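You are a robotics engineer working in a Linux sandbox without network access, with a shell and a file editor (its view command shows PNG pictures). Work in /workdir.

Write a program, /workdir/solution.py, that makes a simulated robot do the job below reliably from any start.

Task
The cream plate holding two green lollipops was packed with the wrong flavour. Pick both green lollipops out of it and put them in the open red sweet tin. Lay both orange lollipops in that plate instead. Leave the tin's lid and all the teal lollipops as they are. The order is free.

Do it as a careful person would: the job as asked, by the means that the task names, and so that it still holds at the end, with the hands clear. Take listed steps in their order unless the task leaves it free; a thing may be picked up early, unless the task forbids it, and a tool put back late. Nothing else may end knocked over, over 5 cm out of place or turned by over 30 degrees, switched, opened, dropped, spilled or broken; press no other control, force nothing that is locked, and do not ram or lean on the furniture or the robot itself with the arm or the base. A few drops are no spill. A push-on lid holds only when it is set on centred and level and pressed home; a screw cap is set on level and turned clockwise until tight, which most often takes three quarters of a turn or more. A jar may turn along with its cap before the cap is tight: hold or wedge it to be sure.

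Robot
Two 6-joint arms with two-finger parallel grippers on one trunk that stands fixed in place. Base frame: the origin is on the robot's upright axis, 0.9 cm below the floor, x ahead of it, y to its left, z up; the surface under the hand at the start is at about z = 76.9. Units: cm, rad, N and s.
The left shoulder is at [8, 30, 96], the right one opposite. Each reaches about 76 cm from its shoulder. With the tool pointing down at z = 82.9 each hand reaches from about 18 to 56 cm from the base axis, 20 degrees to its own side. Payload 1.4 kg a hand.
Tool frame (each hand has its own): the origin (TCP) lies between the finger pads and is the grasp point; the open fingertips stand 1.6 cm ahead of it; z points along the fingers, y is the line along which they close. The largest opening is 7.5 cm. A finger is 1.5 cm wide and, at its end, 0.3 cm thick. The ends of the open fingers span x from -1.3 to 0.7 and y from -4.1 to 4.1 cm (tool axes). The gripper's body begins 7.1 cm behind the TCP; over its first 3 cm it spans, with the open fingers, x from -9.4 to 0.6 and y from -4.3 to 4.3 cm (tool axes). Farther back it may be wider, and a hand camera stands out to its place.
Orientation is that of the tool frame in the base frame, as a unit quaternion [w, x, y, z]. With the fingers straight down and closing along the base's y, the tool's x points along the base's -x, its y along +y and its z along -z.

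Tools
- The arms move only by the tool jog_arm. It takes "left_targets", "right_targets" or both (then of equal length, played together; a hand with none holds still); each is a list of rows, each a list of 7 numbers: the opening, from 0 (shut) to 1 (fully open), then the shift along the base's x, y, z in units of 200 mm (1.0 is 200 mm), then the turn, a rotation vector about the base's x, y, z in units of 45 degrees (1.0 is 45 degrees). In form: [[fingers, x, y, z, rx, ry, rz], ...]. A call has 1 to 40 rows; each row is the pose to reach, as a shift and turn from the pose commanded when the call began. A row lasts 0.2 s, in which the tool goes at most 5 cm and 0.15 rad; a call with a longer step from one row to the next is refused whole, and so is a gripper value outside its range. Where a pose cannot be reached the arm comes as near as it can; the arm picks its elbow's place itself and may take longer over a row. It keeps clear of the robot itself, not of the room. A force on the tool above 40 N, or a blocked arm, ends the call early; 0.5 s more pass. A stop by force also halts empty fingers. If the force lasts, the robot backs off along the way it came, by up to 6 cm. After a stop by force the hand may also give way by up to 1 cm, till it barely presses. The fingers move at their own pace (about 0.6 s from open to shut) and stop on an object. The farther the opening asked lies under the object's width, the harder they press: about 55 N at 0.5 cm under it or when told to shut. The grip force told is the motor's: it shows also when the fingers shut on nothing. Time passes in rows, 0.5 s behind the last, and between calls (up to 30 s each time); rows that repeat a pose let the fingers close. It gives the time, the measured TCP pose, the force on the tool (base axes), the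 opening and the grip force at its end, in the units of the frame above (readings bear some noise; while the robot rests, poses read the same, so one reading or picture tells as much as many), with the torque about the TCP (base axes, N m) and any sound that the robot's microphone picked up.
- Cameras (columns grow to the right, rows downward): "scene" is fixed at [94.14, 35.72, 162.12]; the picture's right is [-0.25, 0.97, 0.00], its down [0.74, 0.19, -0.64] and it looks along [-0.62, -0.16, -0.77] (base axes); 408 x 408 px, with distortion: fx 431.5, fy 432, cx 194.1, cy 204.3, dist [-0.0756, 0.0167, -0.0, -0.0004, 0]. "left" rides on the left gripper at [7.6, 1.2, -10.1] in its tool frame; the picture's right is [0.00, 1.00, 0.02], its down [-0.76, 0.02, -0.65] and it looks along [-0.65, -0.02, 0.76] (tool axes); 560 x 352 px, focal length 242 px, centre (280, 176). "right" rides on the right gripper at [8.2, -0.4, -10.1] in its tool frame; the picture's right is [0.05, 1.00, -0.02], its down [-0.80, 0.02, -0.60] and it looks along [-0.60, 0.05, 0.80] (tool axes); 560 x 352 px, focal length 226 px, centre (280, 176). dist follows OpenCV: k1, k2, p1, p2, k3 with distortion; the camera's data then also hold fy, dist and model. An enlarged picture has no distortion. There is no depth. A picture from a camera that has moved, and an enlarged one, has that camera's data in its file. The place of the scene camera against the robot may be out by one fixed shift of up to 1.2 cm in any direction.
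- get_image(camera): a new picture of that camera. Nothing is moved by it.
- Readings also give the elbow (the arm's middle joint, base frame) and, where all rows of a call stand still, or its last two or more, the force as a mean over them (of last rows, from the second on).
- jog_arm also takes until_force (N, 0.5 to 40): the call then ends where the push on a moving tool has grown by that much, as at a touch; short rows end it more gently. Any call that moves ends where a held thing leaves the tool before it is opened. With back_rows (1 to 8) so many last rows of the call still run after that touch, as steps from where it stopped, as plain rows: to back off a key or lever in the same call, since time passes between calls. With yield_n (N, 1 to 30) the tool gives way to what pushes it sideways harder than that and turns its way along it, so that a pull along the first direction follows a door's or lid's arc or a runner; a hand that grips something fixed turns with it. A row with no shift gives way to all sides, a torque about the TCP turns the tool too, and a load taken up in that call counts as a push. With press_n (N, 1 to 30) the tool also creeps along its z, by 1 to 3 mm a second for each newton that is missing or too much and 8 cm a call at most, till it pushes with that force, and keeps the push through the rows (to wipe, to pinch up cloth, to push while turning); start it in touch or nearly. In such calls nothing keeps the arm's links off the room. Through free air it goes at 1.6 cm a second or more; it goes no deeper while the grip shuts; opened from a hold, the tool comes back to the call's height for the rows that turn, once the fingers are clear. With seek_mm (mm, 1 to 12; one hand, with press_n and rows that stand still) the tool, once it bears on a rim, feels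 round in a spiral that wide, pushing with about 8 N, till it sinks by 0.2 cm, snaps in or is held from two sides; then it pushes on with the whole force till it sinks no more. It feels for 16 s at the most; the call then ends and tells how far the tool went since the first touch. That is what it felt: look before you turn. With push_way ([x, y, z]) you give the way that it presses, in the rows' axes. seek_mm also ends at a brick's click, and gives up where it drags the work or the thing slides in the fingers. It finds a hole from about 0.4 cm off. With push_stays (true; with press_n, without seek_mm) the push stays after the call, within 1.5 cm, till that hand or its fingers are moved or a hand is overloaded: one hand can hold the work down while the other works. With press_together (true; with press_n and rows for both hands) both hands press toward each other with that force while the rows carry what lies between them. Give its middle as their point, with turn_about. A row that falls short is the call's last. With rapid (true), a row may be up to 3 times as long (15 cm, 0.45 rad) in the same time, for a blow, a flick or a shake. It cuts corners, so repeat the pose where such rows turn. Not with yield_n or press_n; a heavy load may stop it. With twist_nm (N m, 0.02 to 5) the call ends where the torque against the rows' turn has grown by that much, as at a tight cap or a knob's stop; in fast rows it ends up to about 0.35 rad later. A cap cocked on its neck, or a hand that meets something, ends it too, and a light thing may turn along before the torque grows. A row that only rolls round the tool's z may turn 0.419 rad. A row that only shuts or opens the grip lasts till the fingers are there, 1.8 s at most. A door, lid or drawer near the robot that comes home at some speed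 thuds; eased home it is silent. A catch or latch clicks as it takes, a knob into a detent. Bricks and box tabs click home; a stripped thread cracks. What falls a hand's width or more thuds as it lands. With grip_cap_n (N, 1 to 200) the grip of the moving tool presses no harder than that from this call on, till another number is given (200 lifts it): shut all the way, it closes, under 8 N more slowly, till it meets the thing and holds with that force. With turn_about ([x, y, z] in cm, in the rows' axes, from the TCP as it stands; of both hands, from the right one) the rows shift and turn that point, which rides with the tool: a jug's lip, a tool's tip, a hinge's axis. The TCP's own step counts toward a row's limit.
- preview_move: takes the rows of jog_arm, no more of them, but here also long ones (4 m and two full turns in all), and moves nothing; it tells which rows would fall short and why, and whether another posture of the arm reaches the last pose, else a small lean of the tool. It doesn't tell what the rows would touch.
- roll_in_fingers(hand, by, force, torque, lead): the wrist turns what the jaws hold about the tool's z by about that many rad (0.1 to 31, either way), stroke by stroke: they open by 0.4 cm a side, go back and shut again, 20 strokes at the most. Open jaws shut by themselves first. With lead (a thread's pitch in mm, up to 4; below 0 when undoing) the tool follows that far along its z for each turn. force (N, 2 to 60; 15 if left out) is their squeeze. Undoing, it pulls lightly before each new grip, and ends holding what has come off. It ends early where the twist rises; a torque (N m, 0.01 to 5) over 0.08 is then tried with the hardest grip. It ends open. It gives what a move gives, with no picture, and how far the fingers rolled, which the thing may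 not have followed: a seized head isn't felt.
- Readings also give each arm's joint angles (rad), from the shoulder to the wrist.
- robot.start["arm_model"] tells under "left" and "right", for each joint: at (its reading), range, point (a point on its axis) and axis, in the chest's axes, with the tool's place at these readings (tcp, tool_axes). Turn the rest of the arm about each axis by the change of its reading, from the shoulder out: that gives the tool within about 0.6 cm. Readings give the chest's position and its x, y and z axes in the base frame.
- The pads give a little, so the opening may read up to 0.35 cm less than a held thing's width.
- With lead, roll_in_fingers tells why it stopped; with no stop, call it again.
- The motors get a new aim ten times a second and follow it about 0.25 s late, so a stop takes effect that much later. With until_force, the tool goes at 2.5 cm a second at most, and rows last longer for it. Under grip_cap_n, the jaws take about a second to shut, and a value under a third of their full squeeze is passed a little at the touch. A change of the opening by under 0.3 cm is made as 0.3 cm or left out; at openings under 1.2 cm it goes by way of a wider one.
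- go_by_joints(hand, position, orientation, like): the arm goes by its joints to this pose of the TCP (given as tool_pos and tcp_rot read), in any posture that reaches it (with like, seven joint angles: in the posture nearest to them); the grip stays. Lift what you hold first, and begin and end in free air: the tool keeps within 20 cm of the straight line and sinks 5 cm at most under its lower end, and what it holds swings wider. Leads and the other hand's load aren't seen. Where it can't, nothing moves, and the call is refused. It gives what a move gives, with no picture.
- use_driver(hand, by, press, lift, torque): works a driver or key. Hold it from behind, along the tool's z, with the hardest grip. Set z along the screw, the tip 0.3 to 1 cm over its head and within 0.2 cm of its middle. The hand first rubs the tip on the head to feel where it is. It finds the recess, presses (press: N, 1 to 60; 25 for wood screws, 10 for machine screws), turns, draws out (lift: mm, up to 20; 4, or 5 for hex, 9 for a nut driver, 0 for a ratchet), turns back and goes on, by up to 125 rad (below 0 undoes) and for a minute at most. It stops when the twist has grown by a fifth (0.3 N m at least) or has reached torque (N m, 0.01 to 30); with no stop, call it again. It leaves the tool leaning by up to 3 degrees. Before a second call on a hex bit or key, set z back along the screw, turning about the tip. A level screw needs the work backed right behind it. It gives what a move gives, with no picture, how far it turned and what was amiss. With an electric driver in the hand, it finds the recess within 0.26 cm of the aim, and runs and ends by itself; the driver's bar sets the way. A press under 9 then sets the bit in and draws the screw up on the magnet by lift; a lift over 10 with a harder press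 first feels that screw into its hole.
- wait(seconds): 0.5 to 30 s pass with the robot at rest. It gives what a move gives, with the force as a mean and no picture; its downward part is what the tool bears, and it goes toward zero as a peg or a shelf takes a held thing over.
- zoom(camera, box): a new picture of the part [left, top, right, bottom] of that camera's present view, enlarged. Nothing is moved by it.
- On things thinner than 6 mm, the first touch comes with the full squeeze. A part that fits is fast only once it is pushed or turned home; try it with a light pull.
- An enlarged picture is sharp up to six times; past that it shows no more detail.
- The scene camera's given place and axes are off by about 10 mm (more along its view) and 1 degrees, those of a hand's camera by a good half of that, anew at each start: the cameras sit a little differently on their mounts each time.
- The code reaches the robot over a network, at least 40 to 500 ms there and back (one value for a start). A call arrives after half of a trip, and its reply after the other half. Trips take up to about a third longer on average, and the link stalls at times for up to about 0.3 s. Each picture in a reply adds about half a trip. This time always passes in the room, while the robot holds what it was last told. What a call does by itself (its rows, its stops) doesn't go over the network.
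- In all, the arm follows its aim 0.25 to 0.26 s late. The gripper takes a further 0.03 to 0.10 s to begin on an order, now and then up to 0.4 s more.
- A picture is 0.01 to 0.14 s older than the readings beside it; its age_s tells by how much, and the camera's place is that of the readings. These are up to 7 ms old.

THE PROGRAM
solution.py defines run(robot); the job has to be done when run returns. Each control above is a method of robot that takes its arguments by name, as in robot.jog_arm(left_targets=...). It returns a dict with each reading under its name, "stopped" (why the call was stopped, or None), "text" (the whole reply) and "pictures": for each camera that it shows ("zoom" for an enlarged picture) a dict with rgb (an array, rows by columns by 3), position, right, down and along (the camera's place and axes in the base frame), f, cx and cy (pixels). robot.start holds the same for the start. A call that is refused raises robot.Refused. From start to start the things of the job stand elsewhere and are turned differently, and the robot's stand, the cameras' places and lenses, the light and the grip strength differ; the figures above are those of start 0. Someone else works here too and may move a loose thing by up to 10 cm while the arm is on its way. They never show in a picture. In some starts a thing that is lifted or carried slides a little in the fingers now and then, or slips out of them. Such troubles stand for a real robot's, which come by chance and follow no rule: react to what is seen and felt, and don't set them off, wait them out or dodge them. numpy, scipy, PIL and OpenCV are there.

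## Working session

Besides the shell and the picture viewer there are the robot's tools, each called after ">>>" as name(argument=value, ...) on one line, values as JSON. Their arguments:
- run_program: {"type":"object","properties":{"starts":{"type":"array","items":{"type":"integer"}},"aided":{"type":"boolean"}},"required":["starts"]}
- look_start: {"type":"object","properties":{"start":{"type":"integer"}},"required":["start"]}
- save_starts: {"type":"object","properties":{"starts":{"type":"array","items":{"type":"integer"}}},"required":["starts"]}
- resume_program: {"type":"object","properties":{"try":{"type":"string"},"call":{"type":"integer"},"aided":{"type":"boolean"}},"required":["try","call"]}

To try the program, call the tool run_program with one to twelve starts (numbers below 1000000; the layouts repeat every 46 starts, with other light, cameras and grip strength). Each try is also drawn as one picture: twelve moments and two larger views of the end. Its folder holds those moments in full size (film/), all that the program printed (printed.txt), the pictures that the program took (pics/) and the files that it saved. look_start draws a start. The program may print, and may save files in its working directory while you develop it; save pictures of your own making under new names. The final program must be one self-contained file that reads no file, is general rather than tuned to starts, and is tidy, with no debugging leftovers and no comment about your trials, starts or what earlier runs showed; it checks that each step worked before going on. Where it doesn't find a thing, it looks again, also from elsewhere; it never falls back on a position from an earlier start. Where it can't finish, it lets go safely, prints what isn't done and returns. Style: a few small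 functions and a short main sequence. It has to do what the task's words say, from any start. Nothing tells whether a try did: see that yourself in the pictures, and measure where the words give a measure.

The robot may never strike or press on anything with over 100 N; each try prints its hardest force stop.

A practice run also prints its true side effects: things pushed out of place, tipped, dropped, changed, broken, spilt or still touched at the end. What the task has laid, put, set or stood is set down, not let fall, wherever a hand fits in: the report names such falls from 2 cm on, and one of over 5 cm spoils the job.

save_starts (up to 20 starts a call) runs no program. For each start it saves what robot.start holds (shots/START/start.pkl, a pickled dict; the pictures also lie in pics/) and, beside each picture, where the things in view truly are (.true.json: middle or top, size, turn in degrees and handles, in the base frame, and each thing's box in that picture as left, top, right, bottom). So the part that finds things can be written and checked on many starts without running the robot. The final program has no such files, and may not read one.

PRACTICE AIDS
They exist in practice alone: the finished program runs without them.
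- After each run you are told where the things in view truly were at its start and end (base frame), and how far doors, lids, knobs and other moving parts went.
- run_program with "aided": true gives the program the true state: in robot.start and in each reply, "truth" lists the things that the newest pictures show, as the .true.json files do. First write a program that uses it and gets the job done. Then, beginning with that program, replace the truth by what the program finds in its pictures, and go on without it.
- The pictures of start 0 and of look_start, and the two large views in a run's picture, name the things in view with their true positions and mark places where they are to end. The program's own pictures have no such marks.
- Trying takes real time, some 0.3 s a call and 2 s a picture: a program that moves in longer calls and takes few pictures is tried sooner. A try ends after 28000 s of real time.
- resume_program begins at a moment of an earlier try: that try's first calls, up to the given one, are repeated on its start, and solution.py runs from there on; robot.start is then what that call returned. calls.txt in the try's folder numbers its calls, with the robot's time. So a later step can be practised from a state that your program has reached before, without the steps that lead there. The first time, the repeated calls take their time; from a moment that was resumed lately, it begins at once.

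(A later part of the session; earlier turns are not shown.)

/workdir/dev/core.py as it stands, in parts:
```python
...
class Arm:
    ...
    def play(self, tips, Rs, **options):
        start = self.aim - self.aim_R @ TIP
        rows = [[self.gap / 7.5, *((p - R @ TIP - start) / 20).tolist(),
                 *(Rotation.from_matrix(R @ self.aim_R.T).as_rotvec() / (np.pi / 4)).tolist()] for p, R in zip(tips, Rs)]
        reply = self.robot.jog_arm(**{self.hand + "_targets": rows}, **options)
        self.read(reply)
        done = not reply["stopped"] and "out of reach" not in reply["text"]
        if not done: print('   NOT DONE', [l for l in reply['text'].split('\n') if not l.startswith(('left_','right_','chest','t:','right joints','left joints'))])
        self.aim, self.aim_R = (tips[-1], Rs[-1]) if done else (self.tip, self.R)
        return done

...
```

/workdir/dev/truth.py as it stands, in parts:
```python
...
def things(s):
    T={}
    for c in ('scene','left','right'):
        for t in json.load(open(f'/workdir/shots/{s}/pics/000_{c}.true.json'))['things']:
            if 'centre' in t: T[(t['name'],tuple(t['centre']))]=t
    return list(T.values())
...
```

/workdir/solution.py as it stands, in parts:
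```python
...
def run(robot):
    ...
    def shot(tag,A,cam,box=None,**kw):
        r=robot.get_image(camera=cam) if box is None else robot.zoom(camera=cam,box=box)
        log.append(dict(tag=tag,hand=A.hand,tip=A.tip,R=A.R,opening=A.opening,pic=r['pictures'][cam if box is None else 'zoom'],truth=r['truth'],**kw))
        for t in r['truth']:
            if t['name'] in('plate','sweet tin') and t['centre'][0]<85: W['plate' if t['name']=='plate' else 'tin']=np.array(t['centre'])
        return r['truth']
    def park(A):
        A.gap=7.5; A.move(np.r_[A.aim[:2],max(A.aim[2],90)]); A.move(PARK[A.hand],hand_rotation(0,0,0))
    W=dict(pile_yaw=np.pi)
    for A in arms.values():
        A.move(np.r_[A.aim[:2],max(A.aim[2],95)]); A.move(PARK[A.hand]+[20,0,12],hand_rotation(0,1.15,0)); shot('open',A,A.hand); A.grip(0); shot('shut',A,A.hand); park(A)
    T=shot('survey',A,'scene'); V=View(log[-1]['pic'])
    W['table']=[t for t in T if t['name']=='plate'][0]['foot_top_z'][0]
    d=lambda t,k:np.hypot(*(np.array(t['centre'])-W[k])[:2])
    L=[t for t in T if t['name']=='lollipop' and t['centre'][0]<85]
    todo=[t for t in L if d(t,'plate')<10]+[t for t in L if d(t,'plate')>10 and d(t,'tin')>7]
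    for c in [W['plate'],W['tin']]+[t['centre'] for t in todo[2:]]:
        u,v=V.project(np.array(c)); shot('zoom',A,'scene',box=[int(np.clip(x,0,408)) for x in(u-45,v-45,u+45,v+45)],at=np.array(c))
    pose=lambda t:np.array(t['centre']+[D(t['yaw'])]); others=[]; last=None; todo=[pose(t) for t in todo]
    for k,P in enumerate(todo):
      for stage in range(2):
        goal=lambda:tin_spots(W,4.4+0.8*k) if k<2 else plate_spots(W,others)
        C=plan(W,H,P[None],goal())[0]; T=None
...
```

```bash
cd /workdir; cat > dev/main.py <<'E'
"""Moves the green lollipops from the plate into the tin and lays the orange ones in the plate.

Lengths are in cm and angles in rad. A pose is (x, y, z, yaw, pitch, roll); a lollipop's yaw points
from its wrapper to the end of its stick. Lollipops are taken by the stick.
"""
import cv2
import numpy as np
from scipy.spatial.transform import Rotation
import sys; sys.path.insert(0, '/workdir/dev'); import dbg  #D

UP = np.array([0.0, 0.0, 1.0])
RNG = np.random.default_rng(0)

# The robot. Points on the hand are in the tool frame.
DOWN = np.diag([-1.0, 1.0, -1.0])
SHOULDER = {"left": np.array([6.0, 30.0, 96.0]), "right": np.array([6.0, -30.0, 96.0])}
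UPPER_ARM, FOREARM, WRIST, STRETCHED = 26.4, 25.2, 7.4, 51.0
TIP = np.array([0.1, 0.0, 1.6])
TIP_TO_WRIST = np.array([-4.5, 0.0, -18.23])
TIP_TO_CAMERA = np.array([8.0, 0.0, -11.6])
WIDE = 7.5
# Balls (x, y, z, radius) that cover the camera, the gripper's body and the fingers.
HULL = np.array([(8.3, 0, -10.2, 2.0), (4, 0, -11, 1.5)]
                + [(x, y, -7.1, 0.8) for x in (-9.4, -4.4, 0.6) for y in (-4.5, 0, 4.5)]
                + [(x * s, y * (0.8 + 2.8 * s), 1.6 - 8.7 * s, 0)
                   for x in (-8, 0.7) for y in (-1, 1) for s in (0.35, 0.55, 0.75)])

# The things. Places on a lollipop are counted from its middle toward the end of its stick.
HEAD_AT, GRIP_AT, THICKNESS = -2.15, 2.7, 0.8
PLATE_RADIUS, PLATE_HEIGHT = 12.0, 3.4
TIN_RADIUS, TIN_HEIGHT = 7.3, 8.0
PILE_HEIGHT, PILE_OFFSET = 4.4, 1.8
# First and last hue in degrees, and the saturations between which a pixel comes to count.
COLOURS = {"orange": (15, 42, 0.4, 0.7), "green": (66, 118, 0.25, 0.55),
           "teal": (165, 215, 0.45, 0.7), "red": (-30, 17, 0.35, 0.6)}
WORK_AREA = np.array([53.0, -3.0, 76.0])


# ---------------------------------------------------------------- geometry

def turn(order, *angles):
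    angles = np.stack(np.broadcast_arrays(*angles), -1).astype(float)
    return Rotation.from_euler(order, angles.reshape(-1, len(order))).as_matrix().reshape(angles.shape[:-1] + (3, 3))


def heading(yaw):
    return np.stack([np.cos(yaw), np.sin(yaw), np.zeros_like(yaw)], -1)


def wrap(angle):
    return (angle + np.pi) % (2 * np.pi) - np.pi


def ramp(x, low, high):
    return np.clip((x - low) / (high - low), 0, 1)


def apart(a, b):
    return np.linalg.norm(a[..., :2] - b[..., :2], axis=-1)


def at_height(point, z):
    return np.append(point[:2], z)


def along(pose, distance):
    return pose[..., :3] + distance * heading(pose[..., 3])


def grid(middle, half_x, half_y, step):
    x, y = np.meshgrid(np.arange(-half_x, half_x + step / 2, step), np.arange(-half_y, half_y + step / 2, step))
    return middle[:3] + np.stack([x, y, 0 * x], -1)


def hand_rotation(yaw, lean):
    """The tool's axes over a stick of that yaw; a lean is (half turn, forward tilt, side tilt)."""
    lean = np.asarray(lean)
    return turn("ZXY", yaw + lean[..., 0], lean[..., 2], -lean[..., 1]) @ DOWN


def posture(hand, tip, R):
    """Swing, pitch, side and roll angle and the wrist's radius of an arm with its fingertips there."""
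    wrist = tip + R @ TIP_TO_WRIST - SHOULDER[hand]
    swing = np.arctan2(wrist[..., 1], wrist[..., 0])
    M = turn("Z", -swing) @ R @ DOWN
    return np.stack([swing, np.arctan2(M[..., 0, 2], M[..., 2, 2]), np.arcsin(np.clip(-M[..., 1, 2], -1, 1)),
                     np.arctan2(M[..., 1, 0], M[..., 1, 1]), np.hypot(wrist[..., 0], wrist[..., 1])], -1)


def farthest(hand, z, R, pitch):
    """The largest radius of the wrist that the elbow and the wrist's pitch joint allow."""
    height = z + (R @ TIP_TO_WRIST)[..., 2] - SHOULDER[hand][2] + WRIST * np.cos(pitch)
    straight = np.sqrt(np.maximum(STRETCHED ** 2 - height ** 2, 0))
    rise = np.minimum(0.15 - pitch, np.arcsin(np.clip(height / STRETCHED, -1, 1)))
    bent = np.sqrt(np.maximum(UPPER_ARM ** 2 - (height - FOREARM * np.sin(rise)) ** 2, 0)) + FOREARM * np.cos(rise)
    return 2.0 - WRIST * np.sin(pitch) + np.minimum(straight, bent)


def spare_reach(hand, tip, R):
    _, pitch, _, roll, radius = np.moveaxis(posture(hand, tip, R), -1, 0)
    return np.where((np.abs(roll) < 1.98) & (radius > 17), farthest(hand, tip[..., 2], R, pitch) - radius, -99.0)


# ---------------------------------------------------------------- seeing

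class View:
    """A picture with its camera. What is hidden or out of the picture reads as NaN."""

    def __init__(self, picture, shift=0.0, hidden=None):
        self.rgb = picture["rgb"][..., :3].astype(np.float32) / 255
        if hidden is not None:
            self.rgb[hidden] = np.nan
        self.position = np.array(picture["position"], float) + shift
        self.axes = np.array([picture["right"], picture["down"], picture["along"]], float)
        self.focal = np.array([picture["f"], picture.get("fy", picture["f"])])
        self.centre = np.array([picture["cx"], picture["cy"]]) - 0.5
        self.dist = picture.get("dist", np.zeros(5))

    def project(self, points):
        local = (points - self.position) @ self.axes.T
        xy = local[..., :2] / np.maximum(local[..., 2:], 1e-3)
        r2 = np.minimum((xy ** 2).sum(-1, keepdims=True), 1.5)
        return xy * (1 + self.dist[0] * r2 + self.dist[1] * r2 ** 2) * self.focal + self.centre

    def sample(self, points, image=None):
        pixels = np.clip(self.project(points), -9, 9999).astype(np.float32)
        return cv2.remap(self.rgb if image is None else image, pixels, None, cv2.INTER_LINEAR, borderValue=[np.nan] * 4)

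    def pixels_per_cm(self, point):
        return self.focal[0] / np.linalg.norm(point[:3] - self.position)

    def blurred(self, point, size):
        return cv2.GaussianBlur(self.rgb, (0, 0), max(0.5, size * self.pixels_per_cm(point)))

    def slide(self, points, z):
        """Where the lines of sight to these points are at height z."""
        rays = points - self.position
        return self.position + rays * (z - self.position[2]) / rays[..., 2:]


def likeness(rgb, colour):
    first, last, pale, full = COLOURS[colour]
    hue, saturation, value = cv2.split(cv2.cvtColor(np.nan_to_num(rgb), cv2.COLOR_RGB2HSV))
    inside = (last - first) / 2 - np.abs((hue - (first + last) / 2 + 180) % 360 - 180)
    like = ramp(inside, -5, 2) * ramp(saturation, pale, full) * ramp(value, 0.05, 0.12)
    return np.where(np.isnan(rgb[..., 0]), np.float32(np.nan), like)


def placed(poses, points):
    return poses[:, None, :3] + points @ turn("ZYX", *poses[:, 3:].T).transpose(0, 2, 1)


def fit(view, score, guess, spread, rounds=20, tries=200):
    """Cross-entropy search for the pose that scores best. Height is searched along the line of sight."""
    ray = guess[:3] - view.position
    axes = np.diag(np.array(spread, float))
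    axes[2, :2] = spread[2] * ray[:2] / min(ray[2], -0.3 * np.linalg.norm(ray))
    mean, cov = np.zeros(6), np.eye(6)
    for _ in range(rounds):
        steps = RNG.multivariate_normal(mean, cov, tries)
        scores = score(guess + steps @ axes) - 0.01 * (steps[:, [2, 4, 5]] ** 2).sum(1)
        best = steps[np.argsort(-scores)[:tries // 10]]
        cov = 0.5 * cov + 0.5 * (best - mean).T @ (best - mean) / len(best)
        mean = best.mean(0)
    pose = guess + mean @ axes
    return score(pose[None])[0], pose


def lollipop_probes():
    """Rows of eight points: inside and outside the wrapper, on and beside its print, on and beside the stick."""
    s = np.linspace(-1, 1, 8)

    def row(x, y):
        return np.stack(np.broadcast_arrays(x, y, 0 * s), -1)

    def outline(gap):
        return [row(HEAD_AT + side * (3.2 + gap), 2.2 * s) for side in (-1, 1)] + \
               [row(HEAD_AT + 2.7 * s, side * (2.72 + gap)) for side in (-1, 1)]

    def marks(lines, radius):
        return [row(x, width * s) for x, width in zip(lines, (2.3, 1.8, 1.6, 2.3))] + \
               [row(radius * np.cos(2.75 * s + a) - 1.7, radius * np.sin(2.75 * s + a)) for a in (0, 0.4)]

    points = np.concatenate(outline(-0.15) + outline(-0.9) + outline(0.15) + outline(0.7)
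                            + marks((-4.75, -3.5, -0.4, 0.5), 0.72) + marks((-4.25, -2.85, -0.8, 0.05), 1.05)
                            + [row(3.2 + 1.8 * s, y) for y in (0, -0.33, 0.33)])
    points[:, 2] = 0.4 * ramp(np.abs(points[:, 0] - HEAD_AT), 2.7, 1.2) * ramp(np.abs(points[:, 1]), 2.7, 1.2)
    return points


def lollipop_score(view, colour, near):
    rgb, probes = view.blurred(near, 0.09), lollipop_probes()
    maps = np.dstack([likeness(rgb, colour), np.log(rgb.min(2) + 0.08)])

    def score(poses):
        like, light = np.moveaxis(view.sample(placed(poses, probes), maps).reshape(len(poses), -1, 8, 2), -1, 0)
        wrapper = np.nan_to_num(like[:, :8] - like[:, 8:16], nan=0.2).mean((1, 2))
        marks = np.nan_to_num(np.tanh((light[:, 16:22] - light[:, 22:28]) / 0.3) * like[:, 22:28]).mean((1, 2))
        flanks = np.nan_to_num(np.tanh((light[:, 28:29] - light[:, 29:]) / 0.15)).mean(2)
        return wrapper + 0.6 * marks + 0.2 * np.maximum(flanks.min(1), -0.6 * flanks.max(1))
    return score


def densest(like, ground):
    """The middle of the strongest wrapper-sized patch in a map over a grid of 0.25 cm, or None."""
    density = cv2.GaussianBlur(like, (0, 0), 6)
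    return ground[np.unravel_index(density.argmax(), density.shape)] if density.max() > 0.3 else None


def find_lollipops(view, colour, near, reach, doubt):
    """Poses of the lollipops of that colour round a place whose height is known to within doubt."""
    ground = grid(near, reach, reach, 0.25)
    like = np.nan_to_num(likeness(view.sample(ground), colour))
    score, found = lollipop_score(view, colour, near), []
    for _ in range(4):
        head = densest(like, ground)
        if head is None:
            break
        spread = (1.2, 1.2, doubt, 0.4, 0.07, 0.07)
        quality, pose = max((fit(view, score, np.r_[head - HEAD_AT * heading(yaw), yaw, 0, 0], spread)
                             for yaw in np.arange(6) * np.pi / 3), key=lambda result: result[0])
        dbg.fit(view, colour, quality, pose)  #D
        if quality > 0.8 and all(apart(along(pose, HEAD_AT), along(other, HEAD_AT)) > 2 for other in found):
            found.append(pose)
        local = (view.slide(ground, pose[2]) - along(pose, HEAD_AT)) @ turn("Z", pose[3])
        like[(np.abs(local[..., :2]) < (3.8, 3.2)).all(-1) | (apart(ground, head) < 1.5)] = 0
    return found


ROUND = heading(np.linspace(0, 2 * np.pi, 40, endpoint=False))


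def circle(view, foot, radius, z, gap):
    """Points of a level circle, set off to the outside by gap as the camera sees it."""
    points = radius * ROUND + z * UP
    outward = np.cross(points + foot[:3] - view.position, np.cross(UP, ROUND))
    return points + gap * outward / np.linalg.norm(outward, axis=1, keepdims=True)


def contrast(a, b):
    return np.nan_to_num(np.tanh(np.abs(a - b).max(-1) / 0.4), nan=0.3).mean(1)


def tin_score(view, foot):
    """An edge all round the rim, and a red wall on the camera's side."""
    rgb = view.blurred(foot, 0.06)
    maps = np.dstack([likeness(rgb, "red"), np.log(rgb + 0.04)])
    facing = ROUND @ (view.position - foot[:3]) > TIN_RADIUS
    probes = np.concatenate([circle(view, foot, TIN_RADIUS, z, gap)
                             for z in (TIN_HEIGHT, 0) for gap in (-0.15, 0.15, -0.9, 0.9)])

    def score(poses):
        seen = view.sample(placed(poses, probes), maps).reshape(len(poses), -1, len(ROUND), 4)
        red = seen[..., 0][:, :, facing]
        wall = np.nan_to_num(red[:, [1, 3, 4, 6]] - red[:, [0, 2, 5, 7]], nan=0.1).sum((1, 2))
        return wall / (4 * max(facing.sum(), 8)) + contrast(seen[:, 0, :, 1:], seen[:, 1, :, 1:])
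    return score


def plate_score(view, foot):
    """An edge all round the rim, and a dish that is lighter than what lies round it."""
    maps = np.log(view.blurred(foot, 0.08) + 0.04)
    probes = np.concatenate([circle(view, foot, PLATE_RADIUS, PLATE_HEIGHT, gap) for gap in (-0.2, 0.2, 0.8, 2)]
                            + [7.5 * ROUND + 1.8 * UP])

    def score(poses):
        seen = view.sample(placed(poses, probes), maps).reshape(len(poses), -1, len(ROUND), 3)
        light = seen[..., :2].mean(-1)
        dish = np.nan_to_num(np.tanh((light[:, [0, 4, 4]] - light[:, 1:4]) / 0.4), nan=0.2).mean((1, 2))
        return dish + contrast(seen[:, 0], seen[:, 1])
    return score


def find_vessel(view, name, near, reach, doubt, least=0.95):
    """The middle of the foot of the plate or the tin within reach (x, y) of a place, or None."""
    scorer = plate_score if name == "plate" else tin_score
    seeds = np.pad(grid(near, *reach, 1.0).reshape(-1, 3), ((0, 0), (0, 3)))
    scores, results = scorer(view, near)(seeds), []
    spread = np.array([1, 1, doubt, 0, doubt / 30, doubt / 30])
    while len(results) < 4 and np.isfinite(scores).any():
        seed = seeds[scores.argmax()]
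        scores[apart(seeds, seed) < 3] = -np.inf
        results.append(fit(view, scorer(view, seed), seed, spread, 14))
    pose = max(results, key=lambda result: result[0])[1]
    quality, pose = fit(view, scorer(view, pose), pose, spread / 2, 14)
    dbg.fit(view, name, quality, pose)  #D
    return pose[:3] if quality > least else None


def off_tin(view, tin, points):
    """How far from the middle of the tin's opening the lines of sight to these points pass."""
    return apart(view.slide(points, tin[2] + TIN_HEIGHT), tin)


def find_pile_yaw(view, tin):
    """The way the sticks in the tin point: away from the side where the teal wrappers are heaped."""
    points = grid(tin + 4 * UP, 7, 7, 0.25)
    points = points[(off_tin(view, tin, points) < 7) & (apart(points, tin) < 7)]
    teal = np.nan_to_num(likeness(view.sample(points[None]), "teal"))[0]
    yaws = np.radians(np.arange(0, 360, 5))
    heaps = ramp(apart(points, tin - PILE_OFFSET * heading(yaws)[:, None]), 4.3, 3.3)
    heaps -= heaps.mean(1, keepdims=True)
    return yaws[np.argmax(heaps @ teal / (np.linalg.norm(heaps, axis=1) + 1e-6))]


def finger_mask(view):
    grey = cv2.GaussianBlur(view.rgb.mean(2), (0, 0), 0.7)
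    dark = grey < 0.6 * np.percentile(grey[100:220, 140:420], 70)
    dark[:95] = False
    labels = cv2.connectedComponents(dark.astype(np.uint8))[1]
    return dark & np.isin(labels, labels[-1])


def camera_error(view, fingers, tip, R):
    """How far, in the tool frame, a hand's camera sits from its given place, judged by the open fingertips."""
    rows, columns = np.nonzero(fingers)
    rays = []
    for side in (-1, 1):
        finger = np.abs(columns - view.project(tip)[0] - 65 * side) < 65
        if not finger.any():
            return np.zeros(3)
        top = rows[finger].min()
        pixel = np.array([columns[finger & (rows < top + 3)].mean(), top])
        rays.append(np.append((pixel - view.centre) / view.focal, 1) @ view.axes @ R)
    lengths = np.linalg.lstsq(np.transpose(rays) * [-1, 1], [0, WIDE + 0.3, 0], rcond=None)[0]
    error = [0.5, 0, 0] - lengths @ rays / 2 - (view.position - tip) @ R
    dbg.say('camera error', error)  #D
    return error if np.linalg.norm(error) < 4 else np.zeros(3)


# ---------------------------------------------------------------- moving

class Arm:
    """One arm, moved by its fingertips: aim and aim_R are what it was told, tip and R what it reads."""

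    def __init__(self, robot, hand):
        self.robot, self.hand, self.gap = robot, hand, WIDE
        self.home = np.array([27.0, 28.0 if hand == "left" else -28.0, 100.0])
        self.read(robot.start)
        self.aim, self.aim_R = self.tip, self.R
        self.camera_error, self.masks = np.zeros(3), {}

    def read(self, reply):
        self.R = Rotation.from_quat(np.roll(reply[self.hand + "_tcp_rot"], -1)).as_matrix()
        self.tip = reply[self.hand + "_tool_pos"] + self.R @ TIP
        self.opening = reply[self.hand + "_opening"]
        self.push = reply[self.hand + "_wrist_force"][2]

    def play(self, tips, Rs):
        start = self.aim - self.aim_R @ TIP
        rows = [[self.gap / WIDE, *((tip - R @ TIP - start) / 20).tolist(),
                 *(Rotation.from_matrix(R @ self.aim_R.T).as_rotvec() / (np.pi / 4)).tolist()]
                for tip, R in zip(tips, Rs)]
        reply = self.robot.jog_arm(**{self.hand + "_targets": rows})
        self.read(reply)
        done = not reply["stopped"] and "out of reach" not in reply["text"]
        if not done: dbg.stopped(reply)  #D
        self.aim, self.aim_R = (tips[-1], Rs[-1]) if done else (self.tip, self.R)
        return done

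    def move(self, tip, R=None, step=3.5):
        """Goes there with the arm's angles changing evenly, or as near as the arm reaches."""
        R = self.aim_R if R is None else R
        first = posture(self.hand, self.aim, self.aim_R)
        change = posture(self.hand, tip, R) - first
        length = np.linalg.norm(tip - self.aim) + 5 * np.abs(change[1:4]).sum()
        count = int(np.ceil(max(length / step, np.abs(change[:4]).sum() / 0.13, 1)))
        part = np.arange(1, count + 1) / count
        swing, pitch, side, roll, radius = (first + np.outer(part, change)).T
        Rs = turn("ZYX", swing, pitch, side) @ turn("Z", roll) @ DOWN
        z = self.aim[2] + part * (tip[2] - self.aim[2])
        radius = np.minimum(radius, farthest(self.hand, z, Rs, pitch))
        tips = SHOULDER[self.hand] + radius[:, None] * heading(swing) - Rs @ TIP_TO_WRIST
        tips[:, 2] = z
        return all(self.play(tips[i:i + 20], Rs[i:i + 20]) for i in range(0, count, 20))

    def travel(self, tip, R, height):
        """Goes there by way of a safe height."""
        if self.aim[2] < height:
            self.move(at_height(self.aim, height))
        self.move(at_height(tip, max(tip[2], height)), R)
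        if tip[2] < height:
            self.move(tip, R)

    def lower(self, tip, depth):
        """Comes straight down on that point until it touches or is so far below it. Tells whether it touched."""
        self.move(tip + 2 * UP, step=2)
        self.move(self.aim + np.append((tip - self.tip)[:2], -0.5), step=1)
        free = self.push
        dbg.trace(self, tip, True)  #D
        for _ in range(25):
            left = self.tip[2] - tip[2] + depth
            if left < 0.1:
                break
            moved = self.move(self.aim + np.append(0.4 * np.clip((tip - self.tip)[:2], -0.5, 0.5), -min(left, 0.5)))
            dbg.trace(self, tip)  #D
            if not moved or self.push > free + 3.5:
                return True
        return False

    def grip(self, gap):
        self.gap = gap
        self.play([self.aim] * 2, [self.aim_R] * 2)

    def holds(self):
        return self.opening > 0.06

    def park(self):
        if self.gap != WIDE or np.linalg.norm(self.aim - self.home) > 1:
            self.travel(self.home, DOWN, self.home[2] - 7)
            self.grip(WIDE)

    def look(self):
        picture = self.robot.get_image(camera=self.hand)["pictures"][self.hand]
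        return View(picture, self.R @ self.camera_error, self.masks.get(self.gap))

    def calibrate(self):
        """Looks at its own fingers against the far wall, to learn where the camera sits and what they hide."""
        self.travel(self.home + [20, 0, 12], hand_rotation(0, (0, 1.15, 0)), self.home[2])
        for gap in (0, WIDE):
            self.grip(gap)
            view = self.look()
            fingers = finger_mask(view)
            self.masks[gap] = cv2.dilate(fingers.astype(np.uint8), np.ones((7, 7))) > 0
        self.camera_error = camera_error(view, fingers, self.tip, self.R)
        self.park()


def vantage(point, R, distance, height):
    """Where the fingertips are when the hand's camera sees the point from that distance, clear of the fingers."""
    tip = point[:3] - R @ (TIP_TO_CAMERA + distance * np.array([-0.42, 0, 0.91]))
    return at_height(tip, max(tip[2], point[2] + height))


# ---------------------------------------------------------------- planning

LEANS = np.radians([(half_turn, tilt, side) for half_turn in (0, 180) for tilt in (0, 10, 18, 25, 30, 35, 40, 45)
                    for side in (-45, -38, -30, -20, -10, 0, 10, 20, 30, 38, 45)])
LEAN_COST = (LEANS[:, 1] / 0.5) ** 2 + (LEANS[:, 2] / 0.4) ** 2 + (np.hypot(LEANS[:, 1], LEANS[:, 2]) / 0.62) ** 6
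# The cost of setting a lollipop down under another lean than it was taken with, which leaves it aslant.
LEAN_CHANGE = np.abs(LEANS[:, None] - LEANS)
SLANT_COST = ((LEAN_CHANGE / (1, 0.17, 0.24)) ** 2).sum(-1) + 100 * (LEAN_CHANGE > (0, 0.27, 0.36)).any(-1)
IMPOSSIBLE = 60


def grip_point(pose):
    return along(pose, GRIP_AT) - THICKNESS / 2 * UP


def clearance(world, tip, R):
    """The least distance of the hand from the table, the plate and the tin."""
    points = tip[:, None] + (HULL[:, :3] - TIP) @ R.transpose(0, 2, 1)
    z, r = points[..., 2] - world.plate[2], apart(points, world.plate)
    plate = np.maximum(r - PLATE_RADIUS, z - np.interp(r, (5.5, 8, PLATE_RADIUS), (0.4, 2.1, PLATE_HEIGHT)))
    tin = np.maximum(np.abs(apart(points, world.tin) - TIN_RADIUS), z - TIN_HEIGHT)
    return (np.minimum(z, np.minimum(plate, tin)) - HULL[:, 3]).min(-1)


def reach_costs(world, hand, poses):
    """[pose, lean]: the cost of having the hand at a lollipop's stick, and of lifting it out from there."""
    R = hand_rotation(poses[:, 3, None], LEANS)
    tip = np.broadcast_to(grip_point(poses)[:, None], R.shape[:-1])
    lift = np.where(apart(tip, world.tin) < TIN_RADIUS, 5.5, 1.5)[..., None]
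    spare = np.minimum(spare_reach(hand, tip, R), spare_reach(hand, tip + lift * UP, R))
    cost, within = np.full(spare.shape, 100.0), spare > 0
    room = clearance(world, tip[within], R[within])
    cost[within] = 0.15 * np.maximum(0, 2.5 - spare[within]) ** 2 + 1.5 * np.maximum(0, 1.5 - room) ** 2 + 100 * (room < -0.3)
    return cost


def spot_costs(world, hand, spots):
    """[spot, lean]: the cost of setting down there. A spot is (x, y, z, yaw, its own cost)."""
    return reach_costs(world, hand, spots) + spots[:, 4, None] + 0.1 * LEAN_COST


def carry_costs(world, poses, spots):
    """[pose, hand, lean]: the cost of taking a lollipop with that hand and lean to the best of the spots."""
    return np.stack([reach_costs(world, hand, poses) + LEAN_COST + (SLANT_COST + spot_costs(world, hand, spots).min(0)).min(1)
                     for hand in SHOULDER], 1)


def tin_spots(world):
    """Level on top of the pile, wrapper on wrappers."""
    yaws = np.radians(np.arange(0, 360, 10))
    off = np.abs(wrap(yaws - world.pile_yaw))
    height = PILE_HEIGHT + THICKNESS * (max(0, 2 - len(world.green)) + 0.5)
    heads = world.tin + height * UP - PILE_OFFSET * (0.6 * heading(world.pile_yaw) + 0.4 * heading(yaws))
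    return np.column_stack([heads - HEAD_AT * heading(yaws), yaws, np.minimum((off / 0.5) ** 2 + (off / 0.7) ** 6, 40)])


def plate_spots(world):
    """On the plate's floor, to one side of its middle and clear of what lies there."""
    sides, yaws = (values.ravel() for values in np.meshgrid((-2.8, 0, 2.8), np.radians(np.arange(0, 360, 15))))
    spots = np.column_stack([world.plate + UP + heading(yaws) + sides[:, None] * heading(yaws + np.pi / 2), yaws])
    cost = 2.0 * (sides == 0)
    for other in world.laid:
        for here, size in ((HEAD_AT, 3.1), (2.5, 1.6), (4.8, 0.8)):
            for there, other_size in ((HEAD_AT, 3.1), (2.5, 0.5), (4.8, 0.5)):
                cost += 0.4 * np.maximum(0, size + other_size - apart(along(spots, here), along(other, there))) ** 2
    return np.column_stack([spots, np.minimum(cost, 10)])


def table_spots(world, goal):
    """On the free table, from where a new grip takes the lollipop on to the goal."""
    spots = np.array([np.append(place, yaw) for place in world.free for yaw in np.radians(np.arange(0, 360, 30))])
    return np.column_stack([spots, 2.5 + carry_costs(world, spots, goal).min((1, 2))])


def spots_for(world, colour, place):
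    goal = tin_spots(world) if colour == "green" else plate_spots(world)
    return table_spots(world, goal) if place == "table" else goal


def plan_pick(world, colour, pose, last=None):
    """The best (hand, lean, place) for carrying that lollipop, or None. It keeps to the last plan if that is nearly as good."""
    plans = {}
    for place in ("tin" if colour == "green" else "plate", "table"):
        if place != "table" or (min(plans.values()) > 4 and len(world.free)):
            costs = carry_costs(world, pose[None], spots_for(world, colour, place))[0]
            plans.update({(hand, lean, place): cost for hand, row in zip(SHOULDER, costs) for lean, cost in enumerate(row)})
    best = min(plans, key=lambda plan: plans[plan] - 1.5 * (plan == last))
    if best != last: dbg.say('plan', colour, pose[:4], best, np.degrees(LEANS[best[1]]), 'cost %.1f' % plans[best])  #D
    return best if plans[best] < IMPOSSIBLE else None


def plan_put(world, hand, lean, spots):
    """The best of the spots for a lollipop held with that lean, and the hand's rotation there."""
    costs = spot_costs(world, hand, spots) + SLANT_COST[lean]
    spot, lean = np.unravel_index(costs.argmin(), costs.shape)
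    dbg.put = (np.degrees(spots[spot, 3]).round(), np.degrees(LEANS[lean]), round(costs.min(), 1))  #D
    return spots[spot], hand_rotation(spots[spot, 3], LEANS[lean])


# ---------------------------------------------------------------- surveying

class World:
    """What is known of the table: green and orange are still to be moved, laid are the oranges in the plate."""

    def __init__(self):
        self.plate = self.tin = self.pile_yaw = None
        self.green, self.orange, self.laid, self.free = [], [], [], []
        self.scene_error, self.tinned = np.zeros(3), 0

    def shift(self, error):
        """Moves everything to agree with what a hand's camera has seen from close by."""
        for point in [self.scene_error, self.plate, self.tin] + self.green + self.orange + self.laid + self.free:
            point[:3] += error

    def in_plate(self, pose):
        return apart(along(pose, HEAD_AT), self.plate) < 9

    def jobs(self):
        if self.plate is None or self.tin is None:
            return []
        oranges = [] if any(map(self.in_plate, self.green)) else self.orange
        return [("green", pose) for pose in self.green] + [("orange", pose) for pose in oranges]

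    def undone(self):
        checks = (("the plate was not found", self.plate is None), ("the tin was not found", self.tin is None),
                  ("not both green lollipops are in the tin", self.green or self.tinned < 2),
                  ("not both orange lollipops are in the plate", len(self.laid) < 2))
        return [words for words, failed in checks if failed]


def close_up(robot, camera, shift, view, point):
    """An enlarged picture of the 22 cm round a point."""
    size, half = np.array(view.rgb.shape[1::-1]), 11 * view.pixels_per_cm(point)
    middle = np.clip(view.project(point[:3]), 0, size)
    box = np.clip([middle - half, middle + half], 0, size).astype(int).ravel().tolist()
    return View(robot.zoom(camera=camera, box=box)["pictures"]["zoom"], shift)


def free_places(view, world):
    """Places on the table, well in view, with room to lay a lollipop down."""
    places = grid(np.array([47, 3, world.plate[2] + THICKNESS / 2]), 9, 39, 6).reshape(-1, 3)
    rgb = view.sample(places[:, None] + np.concatenate([radius * ROUND for radius in (2, 4, 6, 8)]))
    taken = sum(likeness(rgb, colour) > 0.7 for colour in ("red", "orange", "green")) + np.isnan(rgb[..., 0])
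    return list(places[(taken.mean(1) < 0.02) & (apart(places, world.plate) > PLATE_RADIUS + 7)
                       & (apart(places, world.tin) > TIN_RADIUS + 8) & (off_tin(view, world.tin, places) > TIN_RADIUS + 5)])


def look_over(robot, camera, world):
    """Brings the world up to date from one camera's view of the table."""
    shift, doubt = (world.scene_error.copy(), 0.2) if camera == "scene" else (0.0, 1.0)
    view = View(robot.get_image(camera=camera)["pictures"][camera], shift)
    area = WORK_AREA + shift
    for name in ("plate", "tin"):
        foot = find_vessel(view, name, area, (22, 56), doubt)
        if foot is not None:
            setattr(world, name, foot)
    if world.plate is None or world.tin is None:
        return
    if world.pile_yaw is None:
        world.pile_yaw = find_pile_yaw(close_up(robot, camera, shift, view, world.tin + 4 * UP), world.tin)
    ground = grid(at_height(area, world.plate[2] + THICKNESS), 29, 60, 0.25)
    found = {"green": [], "orange": []}
    for colour, poses in found.items():
        like = np.nan_to_num(likeness(view.sample(ground), colour)) * (off_tin(view, world.tin, ground) > TIN_RADIUS)
        while len(poses) < 2 and (head := densest(like, ground)) is not None:
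            for pose in find_lollipops(close_up(robot, camera, shift, view, head), colour, head, 8, doubt):
                if off_tin(view, world.tin, along(pose, HEAD_AT)) > TIN_RADIUS and \
                        all(apart(along(pose, HEAD_AT), along(other, HEAD_AT)) > 2 for other in poses):
                    poses.append(pose)
            like[apart(ground, head) < 7] = 0
    world.green, world.free = found["green"], free_places(view, world)
    world.laid = [pose for pose in found["orange"] if world.in_plate(pose)]
    world.orange = [pose for pose in found["orange"] if not world.in_plate(pose)]
    dbg.world(camera, world)  #D


def survey(robot, arms, world):
    """Looks over the table with the hands out of the way; where something is missing, with the hands' cameras too."""
    for arm in arms.values():
        arm.park()
    look_over(robot, "scene", world)
    for arm, ahead in [(arm, ahead) for ahead in (0, 16) for arm in arms.values()]:
        if world.jobs() or not world.undone():
            break
        arm.move(arm.home * [1, 0.6, 1] + [ahead, 0, 0])
        look_over(robot, arm.hand, world)
        arm.park()


# ---------------------------------------------------------------- carrying

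def sight(arm, world, colour, pose):
    """That lollipop as the hand's camera sees it now, or None."""
    seen = find_lollipops(arm.look(), colour, pose, 13, 2.0)
    seen = [other for other in seen if apart(other, world.tin) > TIN_RADIUS and (colour == "green" or not world.in_plate(other))]
    return min(seen, key=lambda other: apart(other, pose), default=None)


def approach(arms, world, colour, pose):
    """Brings a hand over the lollipop, looking and planning anew until both agree. Gives the plan and the pose."""
    plan, close = plan_pick(world, colour, pose), False
    for _ in range(6):
        if plan is None:
            break
        arm, R = arms[plan[0]], hand_rotation(pose[3], LEANS[plan[1]])
        low_finger = WIDE / 2 * abs(R[2, 1])
        if close:
            arm.move(vantage(pose, R, 17, 3 + low_finger), R)
        else:
            for other in arms.values():
                if other is not arm:
                    other.park()
            arm.travel(vantage(pose, R, 24, 9 + low_finger), R, world.plate[2] + 15)
        seen = sight(arm, world, colour, pose)
        if seen is None:
            break
        error = seen[:3] - pose[:3]
        dbg.say('  seen', 'close' if close else 'far', error, np.degrees([wrap(seen[3] - pose[3]), *seen[4:]]).round())  #D
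        if not close and world.in_plate(pose):
            pose = pose.copy()
            world.shift(error)
        last, plan = plan, plan_pick(world, colour, seen, plan)
        steady = plan == last and abs(wrap(seen[3] - pose[3])) < 0.3
        if steady and close and np.linalg.norm(error) < 2:
            return plan, seen
        pose, close = seen, steady and (not close or np.linalg.norm(error) < 4)
    return None, None


def take(arm, pose, lean):
    """Pinches the stick with the fingertips on the surface and lifts it. Gives the wrapper's middle in the hand, or None."""
    R = hand_rotation(pose[3], LEANS[lean])
    point, arm.gap = grip_point(pose), 2.6
    low_finger = arm.gap / 2 * abs(R[2, 1])
    arm.move(point + (3 + low_finger) * UP, R)
    arm.lower(point + low_finger * UP, 1.0)
    arm.gap = 0
    arm.move(arm.aim - (0.2 + low_finger) * UP)
    arm.grip(0)
    dbg.say('  shut', (arm.tip - point) @ turn('Z', pose[3]), 'F', arm.push, dbg.flush())  #D
    stick = heading(pose[3])
    head = ((along(pose, HEAD_AT) - arm.tip) @ stick * stick + THICKNESS / 2 * UP) @ arm.R
    arm.move(point + 4 * UP, step=2)
    dbg.say('  lifted', arm.opening, dbg.held(arm, head))  #D
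    return head if arm.holds() else None


def aim_at(arm, world, colour, lean, place):
    """Finds the tin or the plate again with the camera of the hand that carries. Tells whether it did."""
    for distance in (30, 38, 25):
        _, R = plan_put(world, arm.hand, lean, spots_for(world, colour, place))
        foot = getattr(world, place)
        arm.travel(vantage(foot + 3 * UP, R, distance, 11), R, world.plate[2] + 15)
        seen = find_vessel(arm.look(), place, foot, (13, 13), 1.5)
        if seen is not None:
            dbg.say('  aim', place, seen - foot)  #D
            world.shift(seen - foot)
            return True
    return False


def set_down(arm, world, spot, R, head):
    """Lays the lollipop on that spot and lets go. Tells whether it was still in the hand by then."""
    in_tin = apart(spot, world.tin) < TIN_RADIUS
    tip = along(spot, HEAD_AT) - R @ head
    arm.travel(at_height(tip, world.plate[2] + (11 if in_tin else 6)), R, world.plate[2] + 13)
    if in_tin:
        seen = find_vessel(arm.look(), "tin", world.tin, (1, 1), 0.8, least=0.55)
        if seen is None:
            return False
        dbg.say('  again', seen - world.tin)  #D
        tip += seen - world.tin
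    if not arm.holds():
        return False
    tip[2] = max(tip[2], grip_point(spot)[2]) if not in_tin else tip[2]
    dbg.say('  over', dbg.put, dbg.held(arm, head))  #D
    if arm.lower(tip, -0.25 if in_tin else 3):
        arm.move(arm.aim + 0.5 * UP)
    dbg.say('  down', arm.tip - tip, arm.opening, dbg.flush(), dbg.held(arm, head))  #D
    held = arm.holds()
    arm.grip(1.6)
    arm.move(at_height(arm.aim, world.plate[2] + 12), step=2)
    return held


def carry(arms, world, colour, pose):
    """Takes one lollipop to where it belongs, or to the table for a better grip. Tells whether that worked."""
    plan, pose = approach(arms, world, colour, pose)
    if plan is None:
        return False
    hand, lean, place = plan
    arm, pose = arms[hand], pose.copy()
    head = take(arm, pose, lean)
    if head is None:
        return False
    if place == "table" or aim_at(arm, world, colour, lean, place):
        if set_down(arm, world, *plan_put(world, hand, lean, spots_for(world, colour, place)), head):
            world.tinned += place == "tin"
            return True
    if arm.gap == 0 and arm.holds():
        set_down(arm, world, pose, hand_rotation(pose[3], LEANS[lean]), head)
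    return False


def run(robot):
    robot = dbg.start(robot)  #D
    arms, world, misses = {hand: Arm(robot, hand) for hand in SHOULDER}, World(), 0
    for arm in arms.values():
        arm.calibrate()
    survey(robot, arms, world)
    for _ in range(16):
        jobs = world.jobs()
        if not jobs or misses > 5:
            break
        misses = 0 if carry(arms, world, *jobs[misses % len(jobs)]) else misses + 1
        if misses: dbg.say('MISS', misses)  #D
        survey(robot, arms, world)
    print("Not done: " + "; ".join(world.undone()) + "." if world.undone() else "Done.")
    dbg.end()  #D
E
cat > dev/dbg.py <<'E'
import numpy as np, cv2, pickle
np.set_printoptions(precision=2,suppress=True,linewidth=200)
S=dict(truth=None,t=0,fits=[],trace=[],robot=None); put=None
class Proxy:
    def __init__(s,r): s._r=r; s.start=r.start; s.Refused=r.Refused
    def __getattr__(s,n):
        f=getattr(s._r,n)
        def call(**k):
            r=f(**k); S['t']=r.get('t',S['t'])
            if r.get('truth') and r.get('pictures'): S['truth']=r['truth']
            if r.get('sound'): say('SOUND',r['sound'])
            return r
        return call
def start(r):
    S.update(truth=None,t=0,fits=[],trace=[],aided='truth' in r.start,log=open('log.txt','w')); S['robot']=Proxy(r); return S['robot']
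def say(*a):
    if S.get('log'): print('%5.0f'%S['t'],*a,file=S['log'],flush=True)
    else: print(*a)
def stopped(r): say('STOPPED',[l for l in r['text'].split('\n') if not l.startswith(('left_','right_','chest','t:','right joints','left joints'))])
def fit(view,name,q,pose):
    from scipy.spatial.transform import Rotation as Ro
    im=(np.nan_to_num(view.rgb,nan=.5)*255).astype(np.uint8).copy(); R=Ro.from_euler('ZYX',pose[3:]).as_matrix()
    if name in('plate','tin'):
        r,z=(12,3.4) if name=='plate' else (7.3,8); a=np.linspace(0,6.28,40); P=np.c_[r*np.cos(a),r*np.sin(a),z+0*a]
    else: P=np.array([(-5.35,-2.72,0),(-5.35,2.72,0),(1.05,2.72,0),(1.05,-2.72,0),(5.35,0,0),(2.7,0,0)])
    for u in view.project(pose[:3]+P@R.T): cv2.circle(im,tuple(int(round(x)) for x in np.clip(u,-99,9999)),3,(255,0,255),-1)
    k=min(264/im.shape[1],166/im.shape[0]); im=cv2.resize(im,None,fx=k,fy=k,interpolation=cv2.INTER_AREA); o=np.zeros((166,264,3),np.uint8); o[:im.shape[0],:im.shape[1]]=im[:166,:264,::-1]
    cv2.putText(o,'%.0f %s %.2f'%(S['t'],name,q),(2,12),0,0.45,(0,255,255),1); S['fits'].append((S['t'],name,q,o,view.rgb.shape))
def trace(arm,tip,first=False):
    if first: S['trace']=[]
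    S['trace'].append('%.1f/%.1f'%(arm.tip[2]-tip[2],arm.push))
def flush(): return ' '.join(S['trace'])
def held(arm,head):
    if not S['aided']: return ''
    S['robot'].get_image(camera=arm.hand); L=[t for t in S['truth'] if t['name']=='lollipop']
    if not L: return 'none'
    hd=lambda t:np.array(t['centre'])-2.15*np.array([np.cos(np.radians(t['yaw'])),np.sin(np.radians(t['yaw'])),0])
    p=arm.tip+arm.R@head; t=min(L,key=lambda t:np.linalg.norm(hd(t)-p)); T=[x for x in S['truth'] if x['name']=='sweet tin']
    s=f"| true-head {hd(t)-p} yaw {t['yaw']} tilt {t['tilt']}"
    if T and np.hypot(*(hd(t)-T[0]['centre'])[:2])<7: s+=f" in tin {hd(t)-T[0]['centre']+[0,0,4]}"
    return s
def world(camera,w):
    f=lambda L:[(*np.round(p[:3],1).tolist(),round(np.degrees(p[3]))%360) for p in L]
    say('WORLD',camera,'plate',w.plate,'tin',w.tin,round(np.degrees(w.pile_yaw)),'g',f(w.green),'o',f(w.orange),'laid',f(w.laid),'free',len(w.free))
def end():
    L=[f[3] for f in S['fits']]
    pickle.dump([(t,n,q,cv2.imencode('.jpg',o)[1],sh) for t,n,q,o,sh in S['fits']],open('fits.pkl','wb'))
    print('t',S['t'])
E
cat > dev/build.sh <<'E'
#!/bin/bash
# build.sh debug|final
cd /workdir
if [ "$1" = final ]; then grep -v '  #D$' dev/main.py > solution.py; else cp dev/main.py solution.py; fi
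python3 -m py_compile solution.py && wc -l solution.py
E
chmod +x dev/build.sh; dev/build.sh debug
```

```text
753 solution.py
```

>>> run_program(starts=[14,30], aided=true)

```text
start 14: the program crashed; ended at 0 s after 1 calls; force stops 0; side effects: none; picture: runs/010_start14/film.png
truly, at the start (base frame, cm): lollipop middle [50.2, -13.1, 77.5], turned -173.0 degrees; tin top [50.9, 11.3, 76.9], turned -93.0 degrees; lollipop middle [49.5, -7.9, 77.5], turned -172.0 degrees; lollipop middle [42.9, -27.8, 76.9], turned 74.0 degrees; plate middle [51.4, -10.3, 78.2], turned 98.0 degrees; lollipop middle [56.9, -30.8, 76.9], turned -147.0 degrees; sweet tin middle [50.9, 11.3, 80.5], turned -93.0 degrees; lollipop middle [51.1, 12.6, 80.5], turned 137.0 degrees; lollipop middle [51.1, 9.8, 79.7], turned -138.0 degrees; lollipop middle [50.7, 12.0, 78.9], turned 157.0 degrees; lollipop middle [50.7, 10.4, 78.1], turned -158.0 degrees; lid middle [74.3, 24.2, 78.7], turned -150.0 degrees
truly, at the end (base frame, cm): lollipop middle [50.2, -13.1, 77.5], turned -173.0 degrees; tin top [50.9, 11.3, 76.9], turned -93.0 degrees; lollipop middle [49.5, -7.9, 77.5], turned -172.0 degrees; lollipop middle [42.9, -27.8, 76.9], turned 74.0 degrees; plate middle [51.4, -10.3, 78.2], turned 98.0 degrees; lollipop middle [56.9, -30.8, 76.9], turned -147.0 degrees; sweet tin middle [50.9, 11.3, 80.5], turned -93.0 degrees; lollipop middle [51.1, 12.6, 80.5], turned 137.0 degrees; lollipop middle [51.1, 9.8, 79.7], turned -138.0 degrees; lollipop middle [50.7, 12.0, 78.9], turned 157.0 degrees; lollipop middle [50.7, 10.4, 78.1], turned -158.0 degrees; lid middle [74.3, 24.2, 78.7], turned -150.0 degrees
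Traceback (most recent call last):
  File "solution.py", line 743, in run
    arm.calibrate()
    ~~~~~~~~~~~~~^^
  File "solution.py", line 419, in calibrate
    self.travel(self.home + [20, 0, 12], hand_rotation(0, (0, 1.15, 0)), self.home[2])
    ~~~~~~~~~~~^^^^^^^^^^^^^^^^^^^^^^^^^^^^^^^^^^^^^^^^^^^^^^^^^^^^^^^^^^^^^^^^^^^^^^^
  File "solution.py", line 380, in travel
    self.move(at_height(self.aim, height))
    ~~~~~~~~~^^^^^^^^^^^^^^^^^^^^^^^^^^^^^
  File "solution.py", line 375, in move
    return all(self.play(tips[i:i + 20], Rs[i:i + 20]) for i in range(0, count, 20))
  File "solution.py", line 375, in <genexpr>
    return all(self.play(tips[i:i + 20], Rs[i:i + 20]) for i in range(0, count, 20))
               ~~~~~~~~~^^^^^^^^^^^^^^^^^^^^^^^^^^^^^^
  File "solution.py", line 354, in play
    reply = self.robot.jog_arm(**{self.hand + "_targets": rows})
  File "/workdir/dev/dbg.py", line 9, in call
    r=f(**k); S['t']=r.get('t',S['t'])
Refused: row 4 steps farther than a row can; nothing moved

start 30: the program crashed; ended at 236 s after 171 calls; force stops 0; side effects: none; picture: runs/010_start30/film.png
truly, at the start (base frame, cm): lollipop middle [63.1, 1.4, 76.9], turned -27.0 degrees; lollipop middle [61.1, -3.4, 76.9], turned -22.0 degrees; lollipop middle [51.9, -19.8, 76.2], turned 59.0 degrees; plate middle [60.7, -0.4, 77.5], turned -112.0 degrees; lollipop middle [69.1, -23.6, 76.2], turned -16.0 degrees; sweet tin middle [60.3, 23.9, 79.8], turned -93.0 degrees
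truly, at the end (base frame, cm): lollipop middle [61.0, 23.8, 80.6], turned -177.0 degrees; lollipop middle [38.8, -10.8, 76.1], turned 127.0 degrees; lollipop middle [51.9, -19.8, 76.2], turned 59.0 degrees; plate middle [61.4, -0.1, 77.5], turned -111.0 degrees; lollipop middle [69.1, -23.6, 76.2], turned -16.0 degrees; sweet tin middle [60.3, 23.9, 79.8], turned -93.0 degrees; lollipop middle [61.2, 25.2, 79.8], turned 137.0 degrees; lollipop middle [61.0, 22.4, 79.0], turned -138.0 degrees; lollipop middle [60.5, 24.6, 78.2], turned 157.0 degrees
Traceback (most recent call last):
  File "solution.py", line 751, in run
    survey(robot, arms, world)
    ~~~~~~^^^^^^^^^^^^^^^^^^^^
  File "solution.py", line 614, in survey
    arm.park()
    ~~~~~~~~^^
  File "solution.py", line 410, in park
    self.travel(self.home, DOWN, self.home[2] - 7)
    ~~~~~~~~~~~^^^^^^^^^^^^^^^^^^^^^^^^^^^^^^^^^^^
  File "solution.py", line 380, in travel
    self.move(at_height(self.aim, height))
    ~~~~~~~~~^^^^^^^^^^^^^^^^^^^^^^^^^^^^^
  File "solution.py", line 375, in move
    return all(self.play(tips[i:i + 20], Rs[i:i + 20]) for i in range(0, count, 20))
  File "solution.py", line 375, in <genexpr>
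    return all(self.play(tips[i:i + 20], Rs[i:i + 20]) for i in range(0, count, 20))
               ~~~~~~~~~^^^^^^^^^^^^^^^^^^^^^^^^^^^^^^
  File "solution.py", line 354, in play
    reply = self.robot.jog_arm(**{self.hand + "_targets": rows})
  File "/workdir/dev/dbg.py", line 9, in call
    r=f(**k); S['t']=r.get('t',S['t'])
Refused: row 1 steps farther than a row can; nothing moved
```

```bash
cd /workdir; cat runs/010_start30/log.txt; tail -5 runs/010_start30/calls.txt | cut -c1-300
```

```text
    8 camera error [-0.7  -0.09  0.58]
   22 camera error [-0.15  0.15  0.71]
   26 WORLD scene plate [60.6  -0.27 75.78] tin [60.13 23.75 75.84] 180 g [(62.6, 1.4, 76.6, 333), (60.6, -3.4, 76.5, 337)] o [(69.0, -23.1, 76.6, 342), (52.0, -19.1, 76.6, 59)] laid [] free 21
   26 plan green [62.59  1.43 76.56 -0.48] ('right', 41, 'table') [ 0. 25. 30.] cost 8.1
   37   seen far [0.4  1.   3.14] [-4. -2.  3.]
   37 plan green [62.98  2.43 79.71 -0.54] ('right', 52, 'table') [ 0. 30. 30.] cost 10.1
   42   seen far [ 0.61  0.59 -0.18] [ 1. -4.  4.]
   46   seen close [-0.23 -0.32 -0.32] [-2. -2.  2.]
   60   shut [0.24 0.44 0.08] F 2.9 0.9/-0.7 1.2/1.5 1.3/1.2 0.7/1.2 0.4/1.6 0.4/1.7 -0.1/2.5 -0.2/5.2
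   62   lifted 0.14 | true-head [-0.91 -1.63 -2.85] yaw -28.0 tilt 3
   74   over (np.float64(90.0), array([ 0., 30., 30.]), np.float64(4.0)) | true-head [ 0.48  0.29 -0.31] yaw 91.0 tilt 8
   89   down [-0.09 -0.01 -2.91] 0.14 2.0/1.2 1.5/1.5 1.0/2.3 0.5/1.8 -0.0/2.1 -0.5/2.8 -1.1/1.2 -1.6/1.4 -2.0/1.7 -2.5/0.7 -2.6/3.0 -2.8/3.4 -2.9/3.7 | true-head [ 0.76  0.11 -0.15] yaw 92.0 tilt 3
  101 WORLD scene plate [61.91  1.51 78.72] tin [61.11 25.24 78.76] 180 g [(40.7, -8.3, 79.6, 93), (61.1, -2.0, 79.5, 337)] o [(70.0, -21.5, 79.5, 342), (53.0, -17.5, 79.6, 58)] laid [] free 19
  101 plan green [40.75 -8.25 79.56  1.62] ('left', 115, 'tin') [180.  18.   0.] cost 0.8
  111   seen far [-1.58 -2.03 -2.65] [-3.  0. -6.]
  113   seen close [-2.26  4.2  -0.89] [-21.   0.   0.]
  120   seen far [-1.    1.8   0.05] [-10.   1.   0.]
  122   seen close [-0.07 -0.31  0.04] [-0.  0.  0.]
  135   shut [-0.02 -0.17  0.1 ] F 7.1 2.0/1.7 1.6/1.3 1.1/2.3 0.7/1.3 0.2/2.8 0.1/4.5 0.1/7.0
  137   lifted 0.14 | true-head [ 0.15  0.64 -0.37] yaw 63.0 tilt 2
  145   aim tin [-0.53 -1.67 -3.8 ]
  148   again [-0.08  0.15  0.2 ]
  148   over (np.float64(180.0), array([180.,  18.,   0.]), np.float64(0.0)) | true-head [ 0.02  0.36 -0.07] yaw -177.0 tilt 2 in tin [ 2.15  0.01 11.2 ]
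  160   down [ 0.75 -0.06  0.35] 0.14 2.2/2.0 1.8/0.8 1.3/1.0 0.8/2.0 0.6/3.3 0.4/4.1 0.4/3.1 0.4/3.7 0.3/3.7 | true-head [ 0.02  0.26 -0.19] yaw -177.0 tilt 5 in tin [2.75 0.01 4.6 ]
  169 WORLD scene plate [61.36 -0.17 74.9 ] tin [60.67 23.56 75.01] 180 g [(60.6, -3.7, 75.7, 337)] o [(69.5, -23.1, 75.7, 342), (52.5, -19.2, 75.7, 59)] laid [] free 22
  169 plan green [60.56 -3.67 75.67  5.88] ('right', 40, 'table') [ 0. 25. 20.] cost 5.5
  178   seen far [0.68 1.08 3.16] [-1. -3. -5.]
  178 plan green [61.25 -2.59 78.83 -0.41] ('right', 51, 'table') [ 0. 30. 20.] cost 7.3
  184   seen far [-0.01  0.27  0.24] [-1. -3. -5.]
  187   seen close [-0.22 -0.24 -0.48] [-2. -2. -6.]
  202   shut [0.43 0.72 0.2 ] F 3.9 2.2/1.0 1.9/1.4 1.6/1.0 1.0/1.2 0.6/0.7 0.0/0.8 -0.1/2.4 -0.1/4.3 -0.1/4.8
  204   lifted 0.14 | true-head [-0.76 -1.67 -2.23] yaw -23.0 tilt 13
  216   over (np.float64(120.0), array([ 0., 30., 20.]), np.float64(3.8)) | true-head [ 0.49 -0.01 -0.42] yaw 122.0 tilt 8
  231   down [-0.06  0.07 -2.6 ] 0.14 2.0/0.7 1.6/1.9 1.0/0.9 0.5/1.5 -0.0/0.6 -0.5/1.3 -1.0/2.2 -1.5/2.4 -2.0/1.3 -2.1/2.3 -2.3/3.7 -2.7/5.9 | true-head [ 0.59 -0.06 -0.08] yaw 123.0 tilt 2
166 229.8 s jog_arm
167 230.9 s jog_arm
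168 231.1 s get_image
169 232.7 s jog_arm
170 235.1 s jog_arm
```

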